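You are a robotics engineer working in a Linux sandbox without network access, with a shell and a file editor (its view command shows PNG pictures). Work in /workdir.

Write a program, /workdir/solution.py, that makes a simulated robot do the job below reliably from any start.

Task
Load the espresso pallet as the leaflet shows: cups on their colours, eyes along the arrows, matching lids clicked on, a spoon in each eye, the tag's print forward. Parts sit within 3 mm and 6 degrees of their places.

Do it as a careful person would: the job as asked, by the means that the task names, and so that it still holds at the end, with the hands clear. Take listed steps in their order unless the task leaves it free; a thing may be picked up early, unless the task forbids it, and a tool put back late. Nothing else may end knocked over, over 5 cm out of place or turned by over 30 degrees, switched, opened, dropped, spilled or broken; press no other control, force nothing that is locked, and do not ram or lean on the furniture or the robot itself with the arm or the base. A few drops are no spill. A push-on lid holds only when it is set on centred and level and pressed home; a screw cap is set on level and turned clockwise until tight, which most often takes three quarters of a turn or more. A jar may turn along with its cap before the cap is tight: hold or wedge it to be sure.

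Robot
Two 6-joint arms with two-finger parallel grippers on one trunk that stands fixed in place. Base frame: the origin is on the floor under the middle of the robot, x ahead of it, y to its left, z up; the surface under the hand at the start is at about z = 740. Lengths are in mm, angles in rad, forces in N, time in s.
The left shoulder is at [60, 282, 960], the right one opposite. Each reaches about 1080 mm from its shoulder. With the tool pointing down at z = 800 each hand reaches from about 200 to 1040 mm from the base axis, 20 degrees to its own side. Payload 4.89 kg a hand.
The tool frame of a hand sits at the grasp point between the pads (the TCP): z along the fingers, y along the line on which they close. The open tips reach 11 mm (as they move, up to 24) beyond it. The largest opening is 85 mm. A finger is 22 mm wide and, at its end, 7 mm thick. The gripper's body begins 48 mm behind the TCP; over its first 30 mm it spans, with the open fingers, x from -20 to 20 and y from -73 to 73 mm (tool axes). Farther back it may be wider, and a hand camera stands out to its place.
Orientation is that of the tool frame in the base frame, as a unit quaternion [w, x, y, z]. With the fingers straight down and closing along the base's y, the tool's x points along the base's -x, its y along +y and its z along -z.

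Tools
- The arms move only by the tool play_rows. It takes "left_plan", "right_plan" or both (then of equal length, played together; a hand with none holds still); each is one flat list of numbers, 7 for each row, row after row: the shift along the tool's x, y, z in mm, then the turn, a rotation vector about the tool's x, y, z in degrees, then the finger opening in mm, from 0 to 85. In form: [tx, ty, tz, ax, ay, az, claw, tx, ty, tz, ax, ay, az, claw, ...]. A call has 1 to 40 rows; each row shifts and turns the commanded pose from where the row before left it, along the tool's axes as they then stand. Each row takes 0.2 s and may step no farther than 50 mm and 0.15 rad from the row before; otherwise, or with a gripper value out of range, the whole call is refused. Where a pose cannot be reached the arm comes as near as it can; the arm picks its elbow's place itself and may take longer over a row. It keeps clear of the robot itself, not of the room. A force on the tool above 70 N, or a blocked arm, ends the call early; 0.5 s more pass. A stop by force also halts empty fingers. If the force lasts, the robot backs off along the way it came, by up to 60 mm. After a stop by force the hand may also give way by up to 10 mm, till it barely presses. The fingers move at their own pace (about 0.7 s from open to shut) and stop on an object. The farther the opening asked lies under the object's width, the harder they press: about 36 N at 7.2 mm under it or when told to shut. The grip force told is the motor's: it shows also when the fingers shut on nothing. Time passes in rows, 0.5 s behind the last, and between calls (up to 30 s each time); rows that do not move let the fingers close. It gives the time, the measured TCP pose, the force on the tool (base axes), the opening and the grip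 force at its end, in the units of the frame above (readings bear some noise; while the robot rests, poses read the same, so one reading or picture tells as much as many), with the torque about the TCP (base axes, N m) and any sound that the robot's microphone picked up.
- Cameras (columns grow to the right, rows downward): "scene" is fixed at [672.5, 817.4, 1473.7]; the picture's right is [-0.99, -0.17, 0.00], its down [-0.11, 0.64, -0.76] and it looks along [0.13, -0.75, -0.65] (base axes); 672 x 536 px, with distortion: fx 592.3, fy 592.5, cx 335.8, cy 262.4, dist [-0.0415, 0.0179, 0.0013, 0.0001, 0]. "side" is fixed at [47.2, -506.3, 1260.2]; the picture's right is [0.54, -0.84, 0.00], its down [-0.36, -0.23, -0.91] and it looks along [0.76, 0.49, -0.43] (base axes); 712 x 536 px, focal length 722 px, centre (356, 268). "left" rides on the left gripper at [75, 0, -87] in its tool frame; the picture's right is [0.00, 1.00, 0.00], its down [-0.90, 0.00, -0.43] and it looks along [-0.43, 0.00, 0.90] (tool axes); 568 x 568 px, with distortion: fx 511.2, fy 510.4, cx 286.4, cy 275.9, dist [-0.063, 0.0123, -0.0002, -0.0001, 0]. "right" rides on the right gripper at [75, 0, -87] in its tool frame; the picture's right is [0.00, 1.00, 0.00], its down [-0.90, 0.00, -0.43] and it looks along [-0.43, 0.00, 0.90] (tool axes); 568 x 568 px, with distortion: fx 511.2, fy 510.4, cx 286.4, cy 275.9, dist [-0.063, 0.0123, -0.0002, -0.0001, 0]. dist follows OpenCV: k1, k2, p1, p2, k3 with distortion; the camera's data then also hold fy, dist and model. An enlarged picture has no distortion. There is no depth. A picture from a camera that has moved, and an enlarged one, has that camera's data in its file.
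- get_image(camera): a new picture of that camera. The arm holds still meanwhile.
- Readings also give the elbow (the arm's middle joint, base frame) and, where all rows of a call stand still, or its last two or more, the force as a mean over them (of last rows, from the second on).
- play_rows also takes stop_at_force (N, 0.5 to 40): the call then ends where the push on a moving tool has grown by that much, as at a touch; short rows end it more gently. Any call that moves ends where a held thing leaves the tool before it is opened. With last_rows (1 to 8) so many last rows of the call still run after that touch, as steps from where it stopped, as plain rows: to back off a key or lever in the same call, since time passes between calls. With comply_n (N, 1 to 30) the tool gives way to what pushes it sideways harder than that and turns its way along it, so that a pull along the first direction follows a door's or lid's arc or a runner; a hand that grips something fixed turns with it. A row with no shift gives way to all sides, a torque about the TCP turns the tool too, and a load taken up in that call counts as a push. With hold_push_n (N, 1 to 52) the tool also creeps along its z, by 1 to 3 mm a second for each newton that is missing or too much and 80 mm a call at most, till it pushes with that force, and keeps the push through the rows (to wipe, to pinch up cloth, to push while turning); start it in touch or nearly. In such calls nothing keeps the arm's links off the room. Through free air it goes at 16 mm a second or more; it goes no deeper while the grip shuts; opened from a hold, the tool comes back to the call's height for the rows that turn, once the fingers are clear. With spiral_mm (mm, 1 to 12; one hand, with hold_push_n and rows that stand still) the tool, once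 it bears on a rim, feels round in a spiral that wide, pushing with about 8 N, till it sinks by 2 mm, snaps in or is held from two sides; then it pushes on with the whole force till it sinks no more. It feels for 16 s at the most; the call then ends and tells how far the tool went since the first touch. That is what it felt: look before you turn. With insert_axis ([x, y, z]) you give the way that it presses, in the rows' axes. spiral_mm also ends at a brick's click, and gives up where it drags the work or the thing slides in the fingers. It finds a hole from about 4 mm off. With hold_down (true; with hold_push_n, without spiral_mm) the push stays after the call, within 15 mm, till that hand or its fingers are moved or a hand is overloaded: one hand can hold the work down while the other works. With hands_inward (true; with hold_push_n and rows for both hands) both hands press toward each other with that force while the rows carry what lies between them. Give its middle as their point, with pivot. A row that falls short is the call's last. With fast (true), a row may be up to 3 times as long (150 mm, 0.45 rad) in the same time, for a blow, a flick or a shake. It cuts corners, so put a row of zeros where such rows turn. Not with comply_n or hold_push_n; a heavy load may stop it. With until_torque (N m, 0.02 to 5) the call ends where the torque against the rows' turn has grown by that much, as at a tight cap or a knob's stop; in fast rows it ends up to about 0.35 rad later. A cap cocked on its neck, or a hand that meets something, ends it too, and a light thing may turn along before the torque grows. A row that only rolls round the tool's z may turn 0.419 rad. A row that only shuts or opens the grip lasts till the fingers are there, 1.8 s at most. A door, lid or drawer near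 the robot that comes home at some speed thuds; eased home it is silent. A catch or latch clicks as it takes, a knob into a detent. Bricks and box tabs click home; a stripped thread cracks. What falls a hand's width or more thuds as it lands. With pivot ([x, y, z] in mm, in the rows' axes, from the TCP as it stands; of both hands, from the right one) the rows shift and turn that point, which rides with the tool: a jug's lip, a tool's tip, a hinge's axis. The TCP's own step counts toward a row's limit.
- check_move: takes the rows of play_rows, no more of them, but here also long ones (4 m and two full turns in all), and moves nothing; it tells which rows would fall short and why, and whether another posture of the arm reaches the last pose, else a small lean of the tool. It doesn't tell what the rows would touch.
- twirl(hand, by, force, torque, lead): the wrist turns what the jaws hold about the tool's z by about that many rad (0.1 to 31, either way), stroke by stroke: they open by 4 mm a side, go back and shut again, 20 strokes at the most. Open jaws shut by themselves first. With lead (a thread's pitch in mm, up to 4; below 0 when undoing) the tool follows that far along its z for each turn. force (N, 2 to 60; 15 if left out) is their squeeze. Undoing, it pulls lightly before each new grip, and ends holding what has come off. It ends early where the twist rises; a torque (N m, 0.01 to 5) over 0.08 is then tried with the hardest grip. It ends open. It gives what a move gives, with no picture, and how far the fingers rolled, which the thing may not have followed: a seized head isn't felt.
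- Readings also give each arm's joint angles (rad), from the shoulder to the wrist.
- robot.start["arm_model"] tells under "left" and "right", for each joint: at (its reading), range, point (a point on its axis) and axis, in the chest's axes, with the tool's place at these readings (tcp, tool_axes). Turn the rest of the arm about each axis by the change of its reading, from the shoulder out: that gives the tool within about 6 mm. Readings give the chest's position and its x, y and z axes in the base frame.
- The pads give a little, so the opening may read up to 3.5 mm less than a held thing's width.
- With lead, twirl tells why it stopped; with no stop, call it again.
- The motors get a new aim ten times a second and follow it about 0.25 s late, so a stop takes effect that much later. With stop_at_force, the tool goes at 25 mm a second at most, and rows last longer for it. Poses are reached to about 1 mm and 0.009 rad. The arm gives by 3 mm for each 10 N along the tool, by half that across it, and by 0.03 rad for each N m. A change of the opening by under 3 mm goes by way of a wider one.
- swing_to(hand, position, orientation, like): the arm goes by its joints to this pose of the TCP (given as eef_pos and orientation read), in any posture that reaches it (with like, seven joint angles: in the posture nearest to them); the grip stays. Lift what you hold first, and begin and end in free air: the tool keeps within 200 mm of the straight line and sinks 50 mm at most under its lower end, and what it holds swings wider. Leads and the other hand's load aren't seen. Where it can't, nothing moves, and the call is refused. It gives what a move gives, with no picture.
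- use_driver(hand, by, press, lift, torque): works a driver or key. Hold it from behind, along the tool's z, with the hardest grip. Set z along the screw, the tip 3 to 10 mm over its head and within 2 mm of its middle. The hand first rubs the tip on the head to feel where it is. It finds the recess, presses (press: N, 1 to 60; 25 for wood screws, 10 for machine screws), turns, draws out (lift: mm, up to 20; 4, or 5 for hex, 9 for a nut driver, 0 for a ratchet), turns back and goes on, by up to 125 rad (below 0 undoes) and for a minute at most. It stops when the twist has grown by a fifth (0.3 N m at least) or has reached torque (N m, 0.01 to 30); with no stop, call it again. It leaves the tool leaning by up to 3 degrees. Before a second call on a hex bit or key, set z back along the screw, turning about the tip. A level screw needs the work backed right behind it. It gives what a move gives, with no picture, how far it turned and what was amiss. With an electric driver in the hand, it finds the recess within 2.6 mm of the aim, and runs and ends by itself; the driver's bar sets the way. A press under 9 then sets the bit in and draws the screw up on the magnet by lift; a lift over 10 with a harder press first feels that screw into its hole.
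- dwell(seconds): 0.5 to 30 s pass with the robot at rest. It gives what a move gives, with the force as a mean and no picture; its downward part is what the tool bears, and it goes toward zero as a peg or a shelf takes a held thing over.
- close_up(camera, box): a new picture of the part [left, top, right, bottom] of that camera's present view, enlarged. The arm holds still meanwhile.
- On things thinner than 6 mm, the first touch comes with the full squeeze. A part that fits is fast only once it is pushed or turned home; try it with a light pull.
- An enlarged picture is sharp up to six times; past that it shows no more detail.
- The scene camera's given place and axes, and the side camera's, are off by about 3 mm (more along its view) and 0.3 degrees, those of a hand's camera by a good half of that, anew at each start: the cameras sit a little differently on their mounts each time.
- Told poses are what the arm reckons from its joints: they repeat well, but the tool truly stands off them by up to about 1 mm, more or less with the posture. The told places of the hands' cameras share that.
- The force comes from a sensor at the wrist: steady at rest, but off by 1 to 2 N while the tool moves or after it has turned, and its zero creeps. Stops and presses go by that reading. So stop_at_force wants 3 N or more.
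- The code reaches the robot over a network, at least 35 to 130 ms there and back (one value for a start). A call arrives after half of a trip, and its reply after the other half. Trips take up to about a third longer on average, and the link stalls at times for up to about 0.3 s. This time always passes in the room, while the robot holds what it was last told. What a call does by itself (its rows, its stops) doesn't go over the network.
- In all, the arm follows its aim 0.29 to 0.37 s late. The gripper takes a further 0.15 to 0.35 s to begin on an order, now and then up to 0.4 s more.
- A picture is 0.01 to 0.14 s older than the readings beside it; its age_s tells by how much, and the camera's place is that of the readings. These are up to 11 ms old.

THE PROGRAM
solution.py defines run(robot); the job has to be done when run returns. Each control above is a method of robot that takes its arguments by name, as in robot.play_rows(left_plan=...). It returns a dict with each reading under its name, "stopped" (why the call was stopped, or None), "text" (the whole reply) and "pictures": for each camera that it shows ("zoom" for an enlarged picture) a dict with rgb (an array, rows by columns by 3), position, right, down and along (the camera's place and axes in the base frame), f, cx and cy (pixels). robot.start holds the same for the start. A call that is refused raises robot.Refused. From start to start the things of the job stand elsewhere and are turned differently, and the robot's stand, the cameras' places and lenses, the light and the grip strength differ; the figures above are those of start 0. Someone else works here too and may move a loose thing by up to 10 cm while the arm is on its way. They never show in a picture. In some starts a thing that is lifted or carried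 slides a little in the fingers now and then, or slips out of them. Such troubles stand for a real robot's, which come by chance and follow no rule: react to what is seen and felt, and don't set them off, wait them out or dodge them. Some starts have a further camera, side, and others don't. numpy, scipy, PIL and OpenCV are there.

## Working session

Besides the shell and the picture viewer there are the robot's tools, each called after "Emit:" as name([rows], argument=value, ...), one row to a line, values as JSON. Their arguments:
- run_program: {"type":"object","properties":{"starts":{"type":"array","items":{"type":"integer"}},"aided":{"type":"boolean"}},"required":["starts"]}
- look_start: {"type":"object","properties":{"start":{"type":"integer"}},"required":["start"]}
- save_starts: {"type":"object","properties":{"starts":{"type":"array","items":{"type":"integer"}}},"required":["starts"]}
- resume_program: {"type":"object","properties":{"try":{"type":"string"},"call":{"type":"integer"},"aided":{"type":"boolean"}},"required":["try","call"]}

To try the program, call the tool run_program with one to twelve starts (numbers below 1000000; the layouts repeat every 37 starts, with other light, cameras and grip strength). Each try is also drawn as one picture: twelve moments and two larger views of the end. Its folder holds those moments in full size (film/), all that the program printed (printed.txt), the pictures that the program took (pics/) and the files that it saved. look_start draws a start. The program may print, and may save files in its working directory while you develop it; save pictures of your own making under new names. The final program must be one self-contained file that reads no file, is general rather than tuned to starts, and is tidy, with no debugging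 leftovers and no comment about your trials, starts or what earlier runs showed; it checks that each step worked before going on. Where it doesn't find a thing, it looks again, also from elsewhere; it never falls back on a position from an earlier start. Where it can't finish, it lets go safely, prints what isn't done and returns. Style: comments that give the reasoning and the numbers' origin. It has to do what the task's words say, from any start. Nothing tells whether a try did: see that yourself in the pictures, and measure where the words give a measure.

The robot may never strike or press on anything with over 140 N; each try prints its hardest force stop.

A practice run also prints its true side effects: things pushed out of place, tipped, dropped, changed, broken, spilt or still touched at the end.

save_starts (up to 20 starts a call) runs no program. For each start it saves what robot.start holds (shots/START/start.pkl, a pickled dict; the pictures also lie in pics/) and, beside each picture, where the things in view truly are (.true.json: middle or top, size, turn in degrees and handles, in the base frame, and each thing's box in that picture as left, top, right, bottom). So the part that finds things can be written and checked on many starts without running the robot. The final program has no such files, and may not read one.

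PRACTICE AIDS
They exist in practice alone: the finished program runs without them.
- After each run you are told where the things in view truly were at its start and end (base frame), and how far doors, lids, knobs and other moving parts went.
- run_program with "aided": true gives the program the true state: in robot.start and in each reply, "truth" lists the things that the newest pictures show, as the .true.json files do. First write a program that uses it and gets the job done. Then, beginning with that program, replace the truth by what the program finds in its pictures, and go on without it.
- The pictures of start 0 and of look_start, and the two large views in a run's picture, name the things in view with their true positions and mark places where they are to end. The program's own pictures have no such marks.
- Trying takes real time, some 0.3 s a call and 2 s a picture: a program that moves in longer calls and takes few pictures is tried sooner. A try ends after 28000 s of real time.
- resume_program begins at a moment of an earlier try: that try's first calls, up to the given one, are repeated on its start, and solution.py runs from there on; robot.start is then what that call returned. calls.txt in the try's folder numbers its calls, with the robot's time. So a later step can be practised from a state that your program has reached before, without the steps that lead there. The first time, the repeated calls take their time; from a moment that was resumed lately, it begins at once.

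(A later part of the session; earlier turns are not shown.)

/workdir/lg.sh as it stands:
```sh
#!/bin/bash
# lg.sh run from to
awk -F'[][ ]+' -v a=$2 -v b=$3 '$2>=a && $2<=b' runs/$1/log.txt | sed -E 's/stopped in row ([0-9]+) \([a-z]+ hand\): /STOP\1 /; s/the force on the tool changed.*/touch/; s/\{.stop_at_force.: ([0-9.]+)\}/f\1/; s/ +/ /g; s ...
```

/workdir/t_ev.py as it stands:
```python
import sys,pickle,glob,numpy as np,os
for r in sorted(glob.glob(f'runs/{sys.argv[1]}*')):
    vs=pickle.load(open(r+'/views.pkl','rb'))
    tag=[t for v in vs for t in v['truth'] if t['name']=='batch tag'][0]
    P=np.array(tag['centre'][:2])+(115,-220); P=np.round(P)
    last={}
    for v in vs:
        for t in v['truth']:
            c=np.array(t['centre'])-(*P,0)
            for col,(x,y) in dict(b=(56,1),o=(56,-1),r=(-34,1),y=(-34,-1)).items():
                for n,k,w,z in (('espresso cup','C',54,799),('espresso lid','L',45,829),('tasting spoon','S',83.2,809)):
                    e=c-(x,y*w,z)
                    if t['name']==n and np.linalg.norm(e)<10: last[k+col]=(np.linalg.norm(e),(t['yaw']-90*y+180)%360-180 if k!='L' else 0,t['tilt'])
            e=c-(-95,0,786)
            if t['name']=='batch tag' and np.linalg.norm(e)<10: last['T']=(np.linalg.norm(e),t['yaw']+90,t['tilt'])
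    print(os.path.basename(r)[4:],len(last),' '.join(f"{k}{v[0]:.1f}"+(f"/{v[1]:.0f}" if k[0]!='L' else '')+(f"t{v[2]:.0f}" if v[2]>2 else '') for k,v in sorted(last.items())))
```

Emit:
run_program(starts=[92,93,87,98,99,100,101,102,103,105,106,107], aided=true)

```text
start 92: the program ran to its end; ended at 576 s after 292 calls; force stops 0; side effects: none; picture: runs/021_start92/film.png
truly, at the start (base frame, mm): espresso cup middle [626.0, 213.0, 771.0], turned 160.0 degrees; tasting spoon middle [715.0, -15.0, 787.0], turned -90.0 degrees; espresso cup middle [858.0, 412.0, 779.0], turned -170.0 degrees; tasting spoon middle [715.0, -65.0, 787.0], turned -90.0 degrees; espresso cup middle [741.0, 428.0, 779.0], turned 12.0 degrees; tasting spoon middle [715.0, -115.0, 787.0], turned -90.0 degrees; espresso cup middle [638.0, 403.0, 771.0], turned 75.0 degrees; tasting spoon middle [715.0, -165.0, 787.0], turned -90.0 degrees; batch tag middle [700.0, 335.0, 766.0], turned -90.0 degrees; espresso lid middle [920.0, -172.0, 755.0], turned -100.0 degrees; espresso lid middle [625.0, -160.0, 747.0], turned 94.0 degrees; espresso lid middle [845.0, -56.0, 755.0], turned 88.0 degrees; espresso lid middle [879.0, -264.0, 747.0], turned 157.0 degrees; espresso pallet middle [815.0, 115.0, 765.0], turned -90.0 degrees; cup set board middle [800.0, 115.0, 768.0], turned -90.0 degrees
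truly, at the end (base frame, mm): espresso cup middle [870.0, 168.0, 799.0], turned 89.0 degrees; tasting spoon middle [870.0, 198.0, 809.0], turned 90.0 degrees; espresso cup middle [871.0, 62.0, 799.0], turned -90.0 degrees; tasting spoon middle [780.0, 198.0, 809.0], turned 89.0 degrees; espresso cup middle [781.0, 168.0, 799.0], turned 90.0 degrees; tasting spoon middle [870.0, 34.0, 809.0], turned -90.0 degrees; espresso cup middle [781.0, 62.0, 799.0], turned -90.0 degrees; tasting spoon middle [780.0, 33.0, 809.0], turned -89.0 degrees; batch tag middle [720.0, 116.0, 786.0], turned -90.0 degrees; espresso lid middle [870.0, 160.0, 829.0], turned -71.0 degrees; espresso lid middle [871.0, 71.0, 829.0], turned 109.0 degrees; espresso lid middle [781.0, 160.0, 829.0], turned 103.0 degrees; espresso lid middle [781.0, 70.0, 829.0], turned 152.0 degrees
calls 292 t 576.0 cpu 64

start 93: the program ran to its end; ended at 533 s after 298 calls; force stops 0; side effects: none; picture: runs/021_start93/film.png
truly, at the start (base frame, mm): espresso cup middle [624.0, 269.0, 771.0], turned -104.0 degrees; tasting spoon middle [715.0, -115.0, 787.0], turned -90.0 degrees; espresso cup middle [609.0, 146.0, 759.0], turned -110.0 degrees; tasting spoon middle [715.0, -165.0, 787.0], turned -90.0 degrees; espresso cup middle [824.0, 288.0, 779.0], turned -164.0 degrees; tasting spoon middle [715.0, -215.0, 787.0], turned -90.0 degrees; espresso cup middle [886.0, 180.0, 779.0], turned -180.0 degrees; tasting spoon middle [715.0, -265.0, 787.0], turned -90.0 degrees; batch tag middle [700.0, 235.0, 766.0], turned -90.0 degrees; espresso lid middle [892.0, -147.0, 755.0], turned 142.0 degrees; espresso lid middle [651.0, -269.0, 753.0], turned -115.0 degrees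; espresso lid middle [623.0, -135.0, 747.0], turned 123.0 degrees; espresso lid middle [651.0, 47.0, 753.0], turned -15.0 degrees; espresso pallet middle [815.0, 15.0, 765.0], turned -90.0 degrees; cup set board middle [800.0, 15.0, 768.0], turned -90.0 degrees
truly, at the end (base frame, mm): espresso cup middle [871.0, 70.0, 799.0], turned 91.0 degrees; tasting spoon middle [871.0, 99.0, 809.0], turned 89.0 degrees; espresso cup middle [871.0, -37.0, 799.0], turned -90.0 degrees; tasting spoon middle [781.0, 99.0, 809.0], turned 91.0 degrees; espresso cup middle [781.0, 70.0, 799.0], turned 91.0 degrees; tasting spoon middle [871.0, -66.0, 809.0], turned -92.0 degrees; espresso cup middle [780.0, -38.0, 799.0], turned -90.0 degrees; tasting spoon middle [780.0, -66.0, 809.0], turned -91.0 degrees; batch tag middle [718.0, 15.0, 786.0], turned -90.0 degrees; espresso lid middle [871.0, 61.0, 829.0], turned 129.0 degrees; espresso lid middle [871.0, -29.0, 829.0], turned 122.0 degrees; espresso lid middle [781.0, 61.0, 829.0], turned 139.0 degrees; espresso lid middle [780.0, -29.0, 829.0], turned 0.0 degrees
[124] yellow cup: the fingers missed it
calls 298 t 532.5 cpu 45

start 87: the program ran to its end; ended at 521 s after 281 calls; force stops 0; side effects: none; picture: runs/021_start87/film.png
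truly, at the start (base frame, mm): espresso cup middle [787.0, 399.0, 771.0], turned 91.0 degrees; tasting spoon middle [715.0, -115.0, 787.0], turned -90.0 degrees; espresso cup middle [776.0, 207.0, 779.0], turned -122.0 degrees; tasting spoon middle [715.0, -165.0, 787.0], turned -90.0 degrees; espresso cup middle [899.0, 171.0, 779.0], turned 146.0 degrees; tasting spoon middle [715.0, -215.0, 787.0], turned -90.0 degrees; espresso cup middle [1043.0, 282.0, 771.0], turned 165.0 degrees; tasting spoon middle [715.0, -265.0, 787.0], turned -90.0 degrees; batch tag middle [700.0, 235.0, 766.0], turned -90.0 degrees; espresso lid middle [933.0, -288.0, 755.0], turned -169.0 degrees; espresso lid middle [648.0, -226.0, 753.0], turned 102.0 degrees; espresso lid middle [844.0, -360.0, 747.0], turned 72.0 degrees; espresso lid middle [649.0, -42.0, 753.0], turned 32.0 degrees
truly, at the end (base frame, mm): espresso cup middle [870.0, 68.0, 799.0], turned 90.0 degrees; tasting spoon middle [869.0, 98.0, 809.0], turned 90.0 degrees; espresso cup middle [870.0, -38.0, 799.0], turned -90.0 degrees; tasting spoon middle [780.0, 97.0, 809.0], turned 95.0 degrees; espresso cup middle [781.0, 68.0, 799.0], turned 92.0 degrees; tasting spoon middle [870.0, -68.0, 809.0], turned -89.0 degrees; espresso cup middle [780.0, -37.0, 799.0], turned -89.0 degrees; tasting spoon middle [781.0, -67.0, 809.0], turned -90.0 degrees; batch tag middle [720.0, 15.0, 786.0], turned -90.0 degrees; espresso lid middle [870.0, 60.0, 829.0], turned -138.0 degrees; espresso lid middle [870.0, -30.0, 829.0], turned -19.0 degrees; espresso lid middle [781.0, 59.0, 829.0], turned 162.0 degrees; espresso lid middle [780.0, -29.0, 829.0], turned 48.0 degrees
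[120] red lid: it lies otherwise than it seemed
calls 281 t 521.1 cpu 39

start 98: the program ran to its end; ended at 535 s after 284 calls; force stops 0; side effects: none; picture: runs/021_start98/film.png
truly, at the start (base frame, mm): espresso cup middle [810.0, 348.0, 779.0], turned 96.0 degrees; tasting spoon middle [765.0, -65.0, 787.0], turned -90.0 degrees; espresso cup middle [925.0, 382.0, 779.0], turned 135.0 degrees; tasting spoon middle [765.0, -115.0, 787.0], turned -90.0 degrees; espresso cup middle [661.0, 255.0, 771.0], turned 125.0 degrees; tasting spoon middle [765.0, -165.0, 787.0], turned -90.0 degrees; espresso cup middle [971.0, 253.0, 779.0], turned -88.0 degrees; tasting spoon middle [765.0, -215.0, 787.0], turned -90.0 degrees; batch tag middle [750.0, 285.0, 766.0], turned -90.0 degrees; espresso lid middle [857.0, -230.0, 755.0], turned -74.0 degrees; espresso lid middle [697.0, -31.0, 753.0], turned 92.0 degrees; espresso lid middle [852.0, -119.0, 755.0], turned 30.0 degrees; espresso lid middle [822.0, -341.0, 747.0], turned 107.0 degrees
truly, at the end (base frame, mm): espresso cup middle [921.0, 117.0, 799.0], turned 90.0 degrees; tasting spoon middle [921.0, 146.0, 809.0], turned 90.0 degrees; espresso cup middle [921.0, 10.0, 799.0], turned -90.0 degrees; tasting spoon middle [832.0, 146.0, 809.0], turned 90.0 degrees; espresso cup middle [832.0, 118.0, 799.0], turned 90.0 degrees; tasting spoon middle [921.0, -19.0, 809.0], turned -89.0 degrees; espresso cup middle [831.0, 10.0, 799.0], turned -91.0 degrees; tasting spoon middle [830.0, -20.0, 809.0], turned -90.0 degrees; batch tag middle [770.0, 65.0, 786.0], turned -90.0 degrees; espresso lid middle [921.0, 109.0, 829.0], turned -58.0 degrees; espresso lid middle [921.0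, 19.0, 829.0], turned -148.0 degrees; espresso lid middle [832.0, 109.0, 829.0], turned -30.0 degrees; espresso lid middle [831.0, 19.0, 829.0], turned 136.0 degrees
calls 284 t 535.1 cpu 40

start 99: the program ran to its end; ended at 578 s after 297 calls; force stops 0; side effects: none; picture: runs/021_start99/film.png
truly, at the start (base frame, mm): espresso cup middle [641.0, 320.0, 771.0], turned 8.0 degrees; tasting spoon middle [715.0, -65.0, 787.0], turned -90.0 degrees; espresso cup middle [920.0, 364.0, 779.0], turned -174.0 degrees; tasting spoon middle [715.0, -115.0, 787.0], turned -90.0 degrees; espresso cup middle [628.0, 224.0, 771.0], turned 58.0 degrees; tasting spoon middle [715.0, -165.0, 787.0], turned -90.0 degrees; espresso cup middle [601.0, 109.0, 771.0], turned -130.0 degrees; tasting spoon middle [715.0, -215.0, 787.0], turned -90.0 degrees; batch tag middle [700.0, 285.0, 766.0], turned -90.0 degrees; espresso lid middle [882.0, -286.0, 752.0], turned 13.0 degrees; espresso lid middle [1020.0, -216.0, 747.0], turned 180.0 degrees; espresso lid middle [880.0, -138.0, 755.0], turned 150.0 degrees; espresso lid middle [781.0, -235.0, 755.0], turned 29.0 degrees; espresso pallet middle [815.0, 65.0, 765.0], turned -90.0 degrees; cup set board middle [800.0, 65.0, 768.0], turned -90.0 degrees
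truly, at the end (base frame, mm): espresso cup middle [871.0, 120.0, 799.0], turned 90.0 degrees; tasting spoon middle [870.0, 149.0, 809.0], turned 89.0 degrees; espresso cup middle [872.0, 12.0, 799.0], turned -91.0 degrees; tasting spoon middle [781.0, 149.0, 809.0], turned 87.0 degrees; espresso cup middle [781.0, 119.0, 799.0], turned 90.0 degrees; tasting spoon middle [871.0, -17.0, 809.0], turned -92.0 degrees; espresso cup middle [781.0, 13.0, 799.0], turned -90.0 degrees; tasting spoon middle [782.0, -16.0, 809.0], turned -91.0 degrees; batch tag middle [720.0, 65.0, 786.0], turned -90.0 degrees; espresso lid middle [871.0, 111.0, 829.0], turned 134.0 degrees; espresso lid middle [872.0, 20.0, 829.0], turned -151.0 degrees; espresso lid middle [781.0, 111.0, 829.0], turned 179.0 degrees; espresso lid middle [781.0, 21.0, 829.0], turned 62.0 degrees
[128] yellow cup: it isn't to be seen
calls 297 t 578.0 cpu 73

start 100: the program ran to its end; ended at 580 s after 300 calls; force stops 0; side effects: none; picture: runs/021_start100/film.png
truly, at the start (base frame, mm): espresso cup middle [675.0, 78.0, 771.0], turned -127.0 degrees; tasting spoon middle [765.0, -165.0, 787.0], turned -90.0 degrees; espresso cup middle [979.0, 268.0, 779.0], turned 123.0 degrees; tasting spoon middle [765.0, -215.0, 787.0], turned -90.0 degrees; espresso cup middle [791.0, 291.0, 779.0], turned -77.0 degrees; tasting spoon middle [765.0, -265.0, 787.0], turned -90.0 degrees; espresso cup middle [910.0, 133.0, 779.0], turned -15.0 degrees; tasting spoon middle [765.0, -315.0, 787.0], turned -90.0 degrees; batch tag middle [750.0, 185.0, 766.0], turned -90.0 degrees; espresso lid middle [926.0, -348.0, 755.0], turned -49.0 degrees; espresso lid middle [747.0, -381.0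, 753.0], turned -121.0 degrees; espresso lid middle [928.0, -223.0, 755.0], turned -173.0 degrees; espresso lid middle [679.0, -190.0, 747.0], turned 28.0 degrees
truly, at the end (base frame, mm): espresso cup middle [922.0, 18.0, 799.0], turned 88.0 degrees; tasting spoon middle [923.0, 47.0, 809.0], turned 90.0 degrees; espresso cup middle [922.0, -89.0, 799.0], turned -91.0 degrees; tasting spoon middle [831.0, 48.0, 809.0], turned 91.0 degrees; espresso cup middle [831.0, 18.0, 799.0], turned 91.0 degrees; tasting spoon middle [921.0, -118.0, 809.0], turned -90.0 degrees; espresso cup middle [831.0, -90.0, 799.0], turned -90.0 degrees; tasting spoon middle [831.0, -120.0, 809.0], turned -90.0 degrees; batch tag middle [770.0, -36.0, 786.0], turned -90.0 degrees; espresso lid middle [921.0, 9.0, 829.0], turned -6.0 degrees; espresso lid middle [922.0, -80.0, 829.0], turned -12.0 degrees; espresso lid middle [831.0, 10.0, 829.0], turned -142.0 degrees; espresso lid middle [831.0, -81.0, 829.0], turned -123.0 degrees
[152] yellow lid: it is no longer where it was
calls 300 t 579.6 cpu 57

start 101: the program ran to its end; ended at 507 s after 278 calls; force stops 0; side effects: none; picture: runs/021_start101/film.png
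truly, at the start (base frame, mm): espresso cup middle [609.0, 235.0, 771.0], turned 123.0 degrees; tasting spoon middle [715.0, -15.0, 787.0], turned -90.0 degrees; espresso cup middle [898.0, 430.0, 779.0], turned -72.0 degrees; tasting spoon middle [715.0, -65.0, 787.0], turned -90.0 degrees; espresso cup middle [628.0, 129.0, 771.0], turned -154.0 degrees; tasting spoon middle [715.0, -115.0, 787.0], turned -90.0 degrees; espresso cup middle [775.0, 301.0, 779.0], turned 34.0 degrees; tasting spoon middle [715.0, -165.0, 787.0], turned -90.0 degrees; batch tag middle [700.0, 335.0, 766.0], turned -90.0 degrees; espresso lid middle [921.0, -160.0, 755.0], turned -117.0 degrees; espresso lid middle [779.0, -233.0, 753.0], turned -142.0 degrees; espresso lid middle [778.0, -109.0, 755.0], turned -171.0 degrees; espresso lid middle [639.0, -269.0, 747.0], turned 41.0 degrees; espresso pallet middle [815.0, 115.0, 765.0], turned -90.0 degrees; cup set board middle [800.0, 115.0, 768.0], turned -90.0 degrees
truly, at the end (base frame, mm): espresso cup middle [870.0, 168.0, 799.0], turned 90.0 degrees; tasting spoon middle [870.0, 197.0, 809.0], turned 90.0 degrees; espresso cup middle [871.0, 62.0, 799.0], turned -91.0 degrees; tasting spoon middle [779.0, 199.0, 809.0], turned 89.0 degrees; espresso cup middle [781.0, 169.0, 799.0], turned 93.0 degrees; tasting spoon middle [871.0, 34.0, 809.0], turned -90.0 degrees; espresso cup middle [780.0, 62.0, 799.0], turned -90.0 degrees; tasting spoon middle [780.0, 32.0, 809.0], turned -91.0 degrees; batch tag middle [720.0, 116.0, 786.0], turned -90.0 degrees; espresso lid middle [870.0, 160.0, 829.0], turned -86.0 degrees; espresso lid middle [871.0, 71.0, 829.0], turned -36.0 degrees; espresso lid middle [781.0, 161.0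, 829.0], turned -168.0 degrees; espresso lid middle [780.0, 71.0, 829.0], turned 71.0 degrees
calls 278 t 507.3 cpu 46

start 102: the program ran to its end; ended at 1496 s after 843 calls; force stops 0; side effects: none; picture: runs/021_start102/film.png
truly, at the start (base frame, mm): espresso cup middle [633.0, 104.0, 771.0], turned -86.0 degrees; tasting spoon middle [715.0, -115.0, 787.0], turned -90.0 degrees; espresso cup middle [633.0, 246.0, 771.0], turned 145.0 degrees; tasting spoon middle [715.0, -165.0, 787.0], turned -90.0 degrees; espresso cup middle [743.0, 324.0, 779.0], turned 148.0 degrees; tasting spoon middle [715.0, -215.0, 787.0], turned -90.0 degrees; espresso cup middle [882.0, 216.0, 779.0], turned 97.0 degrees; tasting spoon middle [715.0, -265.0, 787.0], turned -90.0 degrees; batch tag middle [700.0, 235.0, 766.0], turned -90.0 degrees; espresso lid middle [606.0, -19.0, 747.0], turned 34.0 degrees; espresso lid middle [891.0, -331.0, 753.0], turned -10.0 degrees; espresso lid middle [717.0, -340.0, 752.0], turned 4.0 degrees; espresso lid middle [635.0, -124.0, 751.0], turned 155.0 degrees; espresso pallet middle [815.0, 15.0, 765.0], turned -90.0 degrees; cup set board middle [800.0, 15.0, 768.0], turned -90.0 degrees
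truly, at the end (base frame, mm): espresso cup middle [871.0, 69.0, 799.0], turned 91.0 degrees; tasting spoon middle [871.0, 98.0, 809.0], turned 92.0 degrees; espresso cup middle [871.0, -37.0, 799.0], turned -89.0 degrees; tasting spoon middle [782.0, 97.0, 809.0], turned 88.0 degrees; espresso cup middle [781.0, 68.0, 799.0], turned 88.0 degrees; tasting spoon middle [872.0, -67.0, 809.0], turned -88.0 degrees; espresso cup middle [780.0, -44.0, 793.0], turned -87.0 degrees; tasting spoon middle [715.0, -35.0, 770.0], turned 127.0 degrees; batch tag middle [720.0, 15.0, 786.0], turned -90.0 degrees; espresso lid middle [872.0, 60.0, 829.0], turned 66.0 degrees; espresso lid middle [835.0, -218.0, 755.0], turned 28.0 degrees; espresso lid middle [863.0, -367.0, 747.0], turned -159.0 degrees; espresso lid middle [863.0, -368.0, 758.0], turned 163.0 degrees
[43] orange cup: it is no longer where it was
[73] orange cup: it met something on its way down
[89] orange cup: it isn't where it was put
[151] orange lid: it sits otherwise in the hand than it seemed
[175] orange lid: it lies otherwise than it seemed
[183] orange lid: stopped in row 10 (right hand): the held thing left the tool; the commanded po
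[220] orange lid: it doesn't go over the rim
[235] orange lid: it sits otherwise in the hand than it seemed
[306] orange lid: it doesn't go over the rim
[313] FAILED the orange lid can't be brought to its place
[384] red lid: it doesn't go over the rim
[441] red lid: it sits otherwise in the hand than it seemed
[446] red lid: it met something on its way down
[486] red lid: it sits otherwise in the hand than it seemed
[491] red lid: it met something on its way down
[507] red lid: it sits otherwise in the hand than it seemed
[512] red lid: it met something on its way down
[512] FAILED the red lid can't be brought to its place
[557] yellow lid: it doesn't go over the rim
[562] yellow lid: it met something on its way down
[646] FAILED the yellow lid can't be brought to its place
[684] red spoon: stopped in row 20 (left hand): the held thing left the tool; the commanded pose
[691] red spoon: it is no longer where it was
[762] yellow spoon: it slipped out as it was lifted
[790] yellow spoon: it isn't where it was put
[803] yellow spoon: stopped in row 12 (right hand): the held thing left the tool; the commanded 
[812] yellow spoon: the fingers have no room where it lies
[813] FAILED the yellow spoon can't be brought to its place
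calls 843 t 1495.8 cpu 190

start 103: the program ran to its end; ended at 459 s after 257 calls; force stops 0; side effects: none; picture: runs/021_start103/film.png
truly, at the start (base frame, mm): espresso cup middle [705.0, -103.0, 779.0], turned 174.0 degrees; tasting spoon middle [765.0, -165.0, 787.0], turned -90.0 degrees; espresso cup middle [1072.0, 311.0, 771.0], turned -50.0 degrees; tasting spoon middle [765.0, -215.0, 787.0], turned -90.0 degrees; espresso cup middle [736.0, 291.0, 779.0], turned 99.0 degrees; tasting spoon middle [765.0, -265.0, 787.0], turned -90.0 degrees; espresso cup middle [907.0, 302.0, 779.0], turned 74.0 degrees; tasting spoon middle [765.0, -315.0, 787.0], turned -90.0 degrees; batch tag middle [750.0, 185.0, 766.0], turned -90.0 degrees; espresso lid middle [856.0, -290.0, 755.0], turned 125.0 degrees; espresso lid middle [675.0, -279.0, 747.0], turned -13.0 degrees; espresso lid middle [849.0, -197.0, 755.0], turned -3.0 degrees; espresso lid middle [731.0, -378.0, 752.0], turned -84.0 degrees; espresso pallet middle [865.0, -35.0, 765.0], turned -90.0 degrees; cup set board middle [850.0, -35.0, 768.0], turned -90.0 degrees
truly, at the end (base frame, mm): espresso cup middle [922.0, 18.0, 799.0], turned 90.0 degrees; tasting spoon middle [922.0, 47.0, 809.0], turned 86.0 degrees; espresso cup middle [922.0, -89.0, 799.0], turned -90.0 degrees; tasting spoon middle [832.0, 49.0, 809.0], turned 87.0 degrees; espresso cup middle [832.0, 18.0, 799.0], turned 90.0 degrees; tasting spoon middle [922.0, -118.0, 809.0], turned -90.0 degrees; espresso cup middle [832.0, -88.0, 799.0], turned -90.0 degrees; tasting spoon middle [832.0, -118.0, 809.0], turned -92.0 degrees; batch tag middle [768.0, -35.0, 786.0], turned -90.0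 degrees; espresso lid middle [922.0, 9.0, 829.0], turned 94.0 degrees; espresso lid middle [922.0, -80.0, 829.0], turned 2.0 degrees; espresso lid middle [832.0, 10.0, 829.0], turned 57.0 degrees; espresso lid middle [832.0, -80.0, 829.0], turned 6.0 degrees
calls 257 t 458.9 cpu 38

start 105: the program ran to its end; ended at 468 s after 263 calls; force stops 0; side effects: none; picture: runs/021_start105/film.png
truly, at the start (base frame, mm): espresso cup middle [959.0, 300.0, 771.0], turned -30.0 degrees; tasting spoon middle [715.0, -215.0, 787.0], turned -90.0 degrees; espresso cup middle [623.0, 97.0, 771.0], turned 66.0 degrees; tasting spoon middle [715.0, -265.0, 787.0], turned -90.0 degrees; espresso cup middle [780.0, 248.0, 779.0], turned 106.0 degrees; tasting spoon middle [715.0, -315.0, 787.0], turned -90.0 degrees; espresso cup middle [887.0, 101.0, 779.0], turned 121.0 degrees; tasting spoon middle [715.0, -365.0, 787.0], turned -90.0 degrees; batch tag middle [700.0, 135.0, 766.0], turned -90.0 degrees; espresso lid middle [951.0, -344.0, 753.0], turned 95.0 degrees; espresso lid middle [860.0, -279.0, 755.0], turned 102.0 degrees; espresso lid middle [924.0, -476.0, 747.0], turned 174.0 degrees; espresso lid middle [600.0, -201.0, 747.0], turned -28.0 degrees; espresso pallet middle [815.0, -85.0, 765.0], turned -90.0 degrees; cup set board middle [800.0, -85.0, 768.0], turned -90.0 degrees
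truly, at the end (base frame, mm): espresso cup middle [871.0, -31.0, 799.0], turned 90.0 degrees; tasting spoon middle [870.0, -2.0, 809.0], turned 90.0 degrees; espresso cup middle [871.0, -139.0, 799.0], turned -89.0 degrees; tasting spoon middle [781.0, -3.0, 809.0], turned 89.0 degrees; espresso cup middle [781.0, -33.0, 799.0], turned 90.0 degrees; tasting spoon middle [872.0, -169.0, 809.0], turned -91.0 degrees; espresso cup middle [781.0, -138.0, 799.0], turned -91.0 degrees; tasting spoon middle [781.0, -168.0, 809.0], turned -92.0 degrees; batch tag middle [721.0, -85.0, 786.0], turned -90.0 degrees; espresso lid middle [871.0, -40.0, 829.0], turned 125.0 degrees; espresso lid middle [871.0, -130.0, 829.0], turned 118.0 degrees; espresso lid middle [781.0, -41.0, 829.0], turned -155.0 degrees; espresso lid middle [781.0, -130.0, 829.0], turned -29.0 degrees
calls 263 t 467.6 cpu 38

start 106: the program ran to its end; ended at 483 s after 263 calls; force stops 0; side effects: none; picture: runs/021_start106/film.png
truly, at the start (base frame, mm): espresso cup middle [771.0, 180.0, 779.0], turned -180.0 degrees; tasting spoon middle [715.0, -115.0, 787.0], turned -90.0 degrees; espresso cup middle [629.0, 99.0, 771.0], turned 114.0 degrees; tasting spoon middle [715.0, -165.0, 787.0], turned -90.0 degrees; espresso cup middle [810.0, 334.0, 779.0], turned -162.0 degrees; tasting spoon middle [715.0, -215.0, 787.0], turned -90.0 degrees; espresso cup middle [897.0, 219.0, 779.0], turned 99.0 degrees; tasting spoon middle [715.0, -265.0, 787.0], turned -90.0 degrees; batch tag middle [700.0, 235.0, 766.0], turned -90.0 degrees; espresso lid middle [812.0, -264.0, 755.0], turned -85.0 degrees; espresso lid middle [675.0, -380.0, 747.0], turned 93.0 degrees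; espresso lid middle [774.0, -390.0, 747.0], turned 95.0 degrees; espresso lid middle [618.0, -217.0, 747.0], turned 120.0 degrees; espresso pallet middle [815.0, 15.0, 765.0], turned -90.0 degrees; cup set board middle [800.0, 15.0, 768.0], turned -90.0 degrees
truly, at the end (base frame, mm): espresso cup middle [870.0, 70.0, 799.0], turned 90.0 degrees; tasting spoon middle [871.0, 100.0, 809.0], turned 91.0 degrees; espresso cup middle [872.0, -38.0, 799.0], turned -90.0 degrees; tasting spoon middle [781.0, 97.0, 809.0], turned 89.0 degrees; espresso cup middle [781.0, 68.0, 799.0], turned 89.0 degrees; tasting spoon middle [871.0, -68.0, 809.0], turned -90.0 degrees; espresso cup middle [780.0, -39.0, 799.0], turned -90.0 degrees; tasting spoon middle [780.0, -69.0, 809.0], turned -91.0 degrees; batch tag middle [720.0, 16.0, 786.0], turned -90.0 degrees; espresso lid middle [870.0, 61.0, 829.0], turned -85.0 degrees; espresso lid middle [872.0, -30.0, 829.0], turned 138.0 degrees; espresso lid middle [781.0, 60.0, 829.0], turned 139.0 degrees; espresso lid middle [780.0, -31.0, 829.0], turned 136.0 degrees
calls 263 t 482.8 cpu 38

start 107: the program ran to its end; ended at 579 s after 282 calls; force stops 0; side effects: none; picture: runs/021_start107/film.png
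truly, at the start (base frame, mm): espresso cup middle [666.0, 422.0, 779.0], turned -171.0 degrees; tasting spoon middle [715.0, -15.0, 787.0], turned -90.0 degrees; espresso cup middle [927.0, 430.0, 779.0], turned 12.0 degrees; tasting spoon middle [715.0, -65.0, 787.0], turned -90.0 degrees; espresso cup middle [760.0, 500.0, 771.0], turned -178.0 degrees; tasting spoon middle [715.0, -115.0, 787.0], turned -90.0 degrees; espresso cup middle [773.0, 366.0, 779.0], turned 22.0 degrees; tasting spoon middle [715.0, -165.0, 787.0], turned -90.0 degrees; batch tag middle [700.0, 335.0, 766.0], turned -90.0 degrees; espresso lid middle [795.0, -301.0, 747.0], turned 74.0 degrees; espresso lid middle [783.0, -82.0, 755.0], turned -94.0 degrees; espresso lid middle [911.0, -46.0, 755.0], turned -113.0 degrees; espresso lid middle [654.0, -170.0, 754.0], turned 174.0 degrees; espresso pallet middle [815.0, 115.0, 765.0], turned -90.0 degrees; cup set board middle [800.0, 115.0, 768.0], turned -90.0 degrees
truly, at the end (base frame, mm): espresso cup middle [871.0, 167.0, 799.0], turned 90.0 degrees; tasting spoon middle [871.0, 197.0, 809.0], turned 88.0 degrees; espresso cup middle [872.0, 61.0, 799.0], turned -90.0 degrees; tasting spoon middle [780.0, 197.0, 809.0], turned 87.0 degrees; espresso cup middle [781.0, 167.0, 799.0], turned 90.0 degrees; tasting spoon middle [871.0, 32.0, 809.0], turned -91.0 degrees; espresso cup middle [780.0, 61.0, 799.0], turned -90.0 degrees; tasting spoon middle [780.0, 31.0, 809.0], turned -92.0 degrees; batch tag middle [719.0, 115.0, 786.0], turned -90.0 degrees; espresso lid middle [871.0, 159.0, 829.0], turned 120.0 degrees; espresso lid middle [872.0, 69.0, 829.0], turned -95.0 degrees; espresso lid middle [781.0, 159.0, 829.0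], turned -113.0 degrees; espresso lid middle [780.0, 69.0, 829.0], turned 114.0 degrees
calls 282 t 578.7 cpu 65
```

```bash
cd /workdir; python t_ev.py 021; ./lg.sh 021_start102 30 235 | grep -v '^\[[ 0-9.]*\] [lr] ' | head -120
```

```text
start100 13 Cb1.4/-2 Co1.0/-1 Cr1.0/1 Cy1.0/0 Lb1.0 Lo1.0 Lr0.0 Ly1.0 Sb2.3/0 So0.2/0 Sr0.2/1 Sy1.8/0 T1.0/0
start101 13 Cb1.4/0 Co1.0/-1 Cr0.0/3 Cy1.4/0 Lb1.0 Lo1.0 Lr1.0 Ly1.4 Sb1.6/0 So2.2/0 Sr2.2/-1 Sy1.0/-1 T1.0/0
start102 9 Cb0.0/1 Co2.0/1 Cr1.0/-2 Cy7.9/3t57 Lb1.0 Sb0.2/2 So1.6/2 Sr1.6/-2 T0.0/0
start103 13 Cb1.4/0 Co1.0/0 Cr1.4/0 Cy1.4/0 Lb1.4 Lo1.0 Lr1.0 Ly1.0 Sb1.6/-4 So1.0/0 Sr1.3/-3 Sy1.0/-2 T2.0/0t8
start105 13 Cb0.0/0 Co0.0/1 Cr2.0/0 Cy1.0/-1 Lb0.0 Lo0.0 Lr1.0 Ly0.0 Sb1.0/0 So1.3/-1 Sr1.2/-1 Sy0.2/-2 T1.0/0
start106 13 Cb1.4/0 Co1.4/0 Cr1.0/-1 Cy1.0/0 Lb1.4 Lo1.0 Lr0.0 Ly1.4 Sb1.8/1 So0.2/0 Sr1.2/-1 Sy1.3/-1 T1.0/0
start107 13 Cb2.0/0 Co1.0/0 Cr2.0/0 Cy1.0/0 Lb1.0 Lo1.4 Lr1.0 Ly1.4 Sb1.2/-2 So0.2/-1 Sr1.6/-3 Sy1.3/-2 T1.0/0
start87 13 Cb1.4/0 Co1.4/0 Cr1.0/2 Cy2.2/1 Lb1.0 Lo1.0 Lr1.0 Ly1.4 Sb2.0/0 So1.0/1 Sr1.6/5 Sy1.2/0 T0.0/0
start92 13 Cb1.4/-1 Co1.0/0 Cr1.0/0 Cy1.0/0 Lb1.0 Lo1.0 Lr0.0 Ly0.0 Sb1.0/0 So2.4/0 Sr1.0/-1 Sy1.6/1 T1.0/0
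start93 13 Cb1.0/1 Co2.0/0 Cr1.0/1 Cy1.4/0 Lb1.0 Lo1.0 Lr1.0 Ly1.4 Sb0.8/-1 So2.2/-2 Sr0.8/1 Sy2.4/-1 T2.0/0t8
start98 13 Cb2.0/0 Co1.0/0 Cr1.4/0 Cy1.0/-1 Lb1.0 Lo1.0 Lr1.4 Ly1.0 Sb2.2/0 So0.8/1 Sr2.4/0 Sy2.1/0 T0.0/0
start99 13 Cb1.0/0 Co1.4/-1 Cr0.0/0 Cy2.0/0 Lb1.0 Lo1.0 Lr1.0 Ly1.0 Sb1.3/-1 So1.2/-2 Sr0.8/-3 Sy2.4/-1 T0.0/0
[31 80.8] hold blue cup moved [0. 0. -0.9] [0.4 0.2 0.1] share 0.74 | err [0.2 0.6 0.7] yaw -0.1 trueT 0
[31 80.8] goal blue cup shift [-0.3 0.5 0. ] turn -0.1 
[33 84.8] lowered: off [0.7 -0.3 1. ] lag before [-0.9 0.1 0.3]
[38 90.4] track blue cup True [871.8 60.7 768. ] h90.3 T0.0 eye share 0.91 | err [0.8 0.7 0. ] yaw 0.3 trueT 0 misfit [1.5 0.3]
[38 90.4] INSPECT blue cup [1.1 0.3] ok
[38 90.4] LOAD orange cup
[40 96.8] track orange cup True [641. 240.7 740. ] h144.7 T0.0 eye share 0.79 | err [0.6 -0.1 0. ] yaw -0.3 trueT 0 misfit 
[40 96.8] PLAN orange cup right final [871.6 -30.7 768. ] h-89.9 T0.0 lean 10/10 cost 0
[43 108.7] track orange cup False None share 0.38 misfit 
[43 108.7] PRINT orange cup: it is no longer where it was; trying again
[58 142.7] searched; missing []
[61 151.6] track orange cup True [640.9 240.6 740. ] h144.7 T0.0 eye share 0.78 | err [0.6 -0.2 0. ] yaw -0.3 trueT 0 misfit 
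[61 151.6] PLAN orange cup right final [871.6 -30.7 768. ] h-89.9 T0.0 lean 10/10 cost 0
[64 163.8] track orange cup True [637. 241.3 740. ] h144.8 T0.0 eye share 0.43 | err [-3.4 0.4 0. ] yaw -0.2 trueT 0 misfit 
[66 168.6] lowered: off [-0.3 -0.2 -0.1] lag before [0.5 1.2 2.1]
[70 179.0] hold orange cup moved [1.4 -2.1 -5.9] [0.1 0.7 0.2] share 0.87 | err [1.8 -5.5 5.7] yaw -0.4 trueT 0
[70 179.0] goal orange cup shift [0.1 -0.9 -0. ] turn 0.1 
[72 182.1] lowered: off [0.9 -0.3 12. ] lag before [-0.2 1. 3.3]
[73 183.1] PRINT orange cup: it met something on its way down; trying again
[76 185.8] hold orange cup moved [0.4 -0.1 -0.2] [0.1 0.7 0. ] share 0.87 | err [3. -5.2 5.8] yaw 0.1 trueT 0
[76 185.8] goal orange cup shift [0.5 -0.7 -0. ] turn 0.1 
[78 188.8] lowered: off [0.1 -0.5 13.1] lag before [0.4 0.9 0.6]
[79 189.8] PRINT orange cup: it met something on its way down; trying again
[82 192.6] hold orange cup moved [0.7 -0.1 -0.2] [0.1 1.4 -0. ] share 0.86 | err [2.8 -5.2 5. ] yaw 0.1 trueT 1
[82 192.6] goal orange cup shift [0.2 -1. -0. ] turn 0.1 
[84 196.1] lowered: off [0.4 -0.7 4.7] lag before [-0.1 0.2 0.7]
[89 202.1] track orange cup False None share 0.31 misfit 
[89 202.1] PRINT orange cup: it isn't where it was put; trying again
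[121 284.5] searched; missing []
[123 289.3] track orange cup True [870.1 -31. 768. ] h-88.8 T0.0 eye share 0.52 | err [-0.7 -3. 0. ] yaw 1.2 trueT 0 misfit [1.5 1.1]
[123 289.3] LOAD blue lid
[123 289.3] PLAN blue lid left final [872.1 60.3 822. ] h30.4 T0.0 lean 8/8 cost 0
[126 301.2] track blue lid True [606.9 -19.2 740. ] h0.0 T0.0 share 1.00 | err [0.9 -0.2 0. ] yaw -34.0 trueT 0 misfit 
[128 305.4] lowered: off [0.1 -0.3 -0.6] lag before [0.9 0.6 -0.9]
[132 312.1] hold blue lid moved [0.3 0.2 -1.9] [-0.3 -0. 0. ] share 0.90 | err [0.9 0.2 1.2] yaw -34.4 trueT 1
[132 312.1] goal blue lid shift [-0.2 0.4 0. ] turn 0.0 | err [0.7 0.6 0. ] yaw 0.4 trueT 0
[134 316.1] lowered: off [0.1 -0.6 0.4] lag before [0.2 2.3 -1.9]
[142 326.0] track blue lid True [872. 59.8 822.4] h30.4 T0.3 share 0.98 | err [1. -0.2 0.4] yaw -33.6 trueT 0 misfit [0.6 0.3]
[142 326.0] INSPECT blue lid [0. 0.3] ok
[142 326.0] LOAD orange lid
[142 326.0] PLAN orange lid right final [870.1 -31. 822. ] h76.2 T0.0 lean 6/8 cost 0
[145 338.1] track orange lid True [888.8 -329.6 746.3] h-0.2 T11.2 share 0.39 | err [-2.2 -0. 0.2] yaw 9.8 trueT 12 misfit 
[147 342.3] lowered: off [0.9 0.4 -0.4] lag before [-0.9 0.4 -2.2]
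[151 350.9] hold orange lid moved [1.7 -2. -7.2] [3.4 -4.5 -0.5] share 0.98 | err [-3.5 -2.6 5. ] yaw 9.0 trueT 6
[151 350.9] goal orange lid shift [-0.9 0.7 0. ] turn 0.0 | err [-1.5 -2.2 0. ] yaw 1.2 trueT 0
[151 350.9] PRINT orange lid: it sits otherwise in the hand than it seemed; trying again
[152 350.9] hold orange lid moved [-0. -0. 0.] [0.1 -0. -0. ] share 0.98 | err [-3.5 -2.8 5. ] yaw 9.0 trueT 6
[152 350.9] plan_meeting None cpu 0.0
[155 357.8] lowered: off [0.5 0.6 3.8] lag before [0.2 1.2 -1.8]
[158 361.7] HANDED None w 69.5
[158 361.7] PLAN orange lid right final [870.1 -31. 822. ] h16.2 T0.0 lean 9/8 cost 0
[160 365.4] track orange lid True [836.9 -217.6 748. ] h76.1 T0.0 share 0.44 | err [2.9 -0.6 0. ] yaw 8.1 trueT 0 misfit 
[162 369.6] lowered: off [0.7 0.7 -0.2] lag before [-0.1 0.8 -0.4]
[166 376.9] hold orange lid moved [4. -2. -6.1] [0.2 0.4 -0. ] share 0.90 | err [-2.9 -2.4 5. ] yaw 9.4 trueT 0
[166 376.9] goal orange lid shift [-0.9 0.8 0. ] turn 0.0 | err [-1.6 -2.2 0. ] yaw 1.2 trueT 0
[166 376.9] PRINT orange lid: it sits otherwise in the hand than it seemed; trying again
[167 376.9] hold orange lid moved [0. -0. -0.] [-0. 0. 0.] share 0.92 | err [-2.9 -2.4 5.1] yaw 9.4 trueT 0
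[167 376.9] plan_meeting None cpu 0.0
[170 383.3] lowered: off [0.1 -0. 4.3] lag before [0.1 1.2 -0.2]
[173 387.2] HANDED None w 69.5
[173 387.2] PLAN orange lid right final [870.1 -31. 822. ] h16.2 T0.0 lean 8/8 cost 0
[175 388.7] track orange lid True [834.9 -220. 748. ] h-0.0 T0.0 share 0.43 | err [0.9 -2. 0. ] yaw -6.0 trueT 0 misfit 
[175 388.7] PRINT orange lid: it lies otherwise than it seemed; trying again
[176 392.3] PLAN orange lid right final [870.1 -31. 822. ] h16.2 T0.0 lean 8/8 cost 0
[178 393.9] track orange lid True [834.1 -219.7 748. ] h-0.0 T0.0 share 0.44 | err [0.1 -1.7 0. ] yaw -6.0 trueT 0 misfit 
[180 398.1] lowered: off [0.5 -0.5 -0.1] lag before [0.3 1.8 -0.1]
[183 404.0] PRINT orange lid: STOP10 the held thing left the tool; the commanded pose is now the measured one; trying again
[186 409.4] searched; missing []
[186 409.4] PLAN orange lid right final [870.1 -31. 822. ] h1.2 T0.0 lean 8/8 cost 0
[188 415.6] track orange lid True [850.3 -189.4 748. ] h0.0 T0.0 share 0.44 | err [0.3 -2.4 0. ] yaw -18.0 trueT 0 misfit 
[190 419.8] lowered: off [-0. 0.2 0.2] lag before [-0.4 -1.2 0.7]
[194 425.9] hold orange lid moved [3.1 -2.1 -5. ] [1. 0.2 -0.1] share 0.93 | err [-3.3 -2.8 5.2] yaw -25.7 trueT 1
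[194 425.9] goal orange lid shift [-0.8 0.6 0. ] turn 0.0 | err [-1.5 -2.4 0. ] yaw 1.2 trueT 0
[196 428.4] lowered: off [-0.9 0.2 10.9] lag before [-0. -1. -0.2]
[220 457.3] PRINT orange lid: it doesn't go over the rim; trying again
[221 457.3] hold orange lid moved [0. -0. -0.1] [0.2 1.4 0. ] share 0.86 | err [-3.4 -2.9 5.4] yaw -25.7 trueT 1
[221 457.3] plan_meeting None cpu 0.0
[224 464.0] lowered: off [-0.5 0.3 4.2] lag before [2.1 0.4 -0.1]
[227 467.9] HANDED None w 69.5
[227 467.9] PLAN orange lid right final [870.1 -31. 822. ] h1.2 T0.0 lean 7/8 cost 0
[229 469.3] track orange lid True [834.2 -219. 748. ] h1.2 T0.0 share 0.43 | err [0.2 -2. 0. ] yaw -25.8 trueT 0 misfit 
[231 473.5] lowered: off [0.8 0.3 -0.8] lag before [1.9 0.2 0.2]
[235 480.0] hold orange lid moved [3.3 -2.1 -6.4] [0.3 0.3 -0. ] share 0.92 | err [-3.3 -3.3 5.1] yaw -26.7 trueT 0
[235 480.0] goal orange lid shift [-0.3 0.2 0. ] turn -0.0 | err [-2. -2.8 0. ] yaw 1.2 trueT 0
[235 480.0] PRINT orange lid: it sits otherwise in the hand than it seemed; trying again
```

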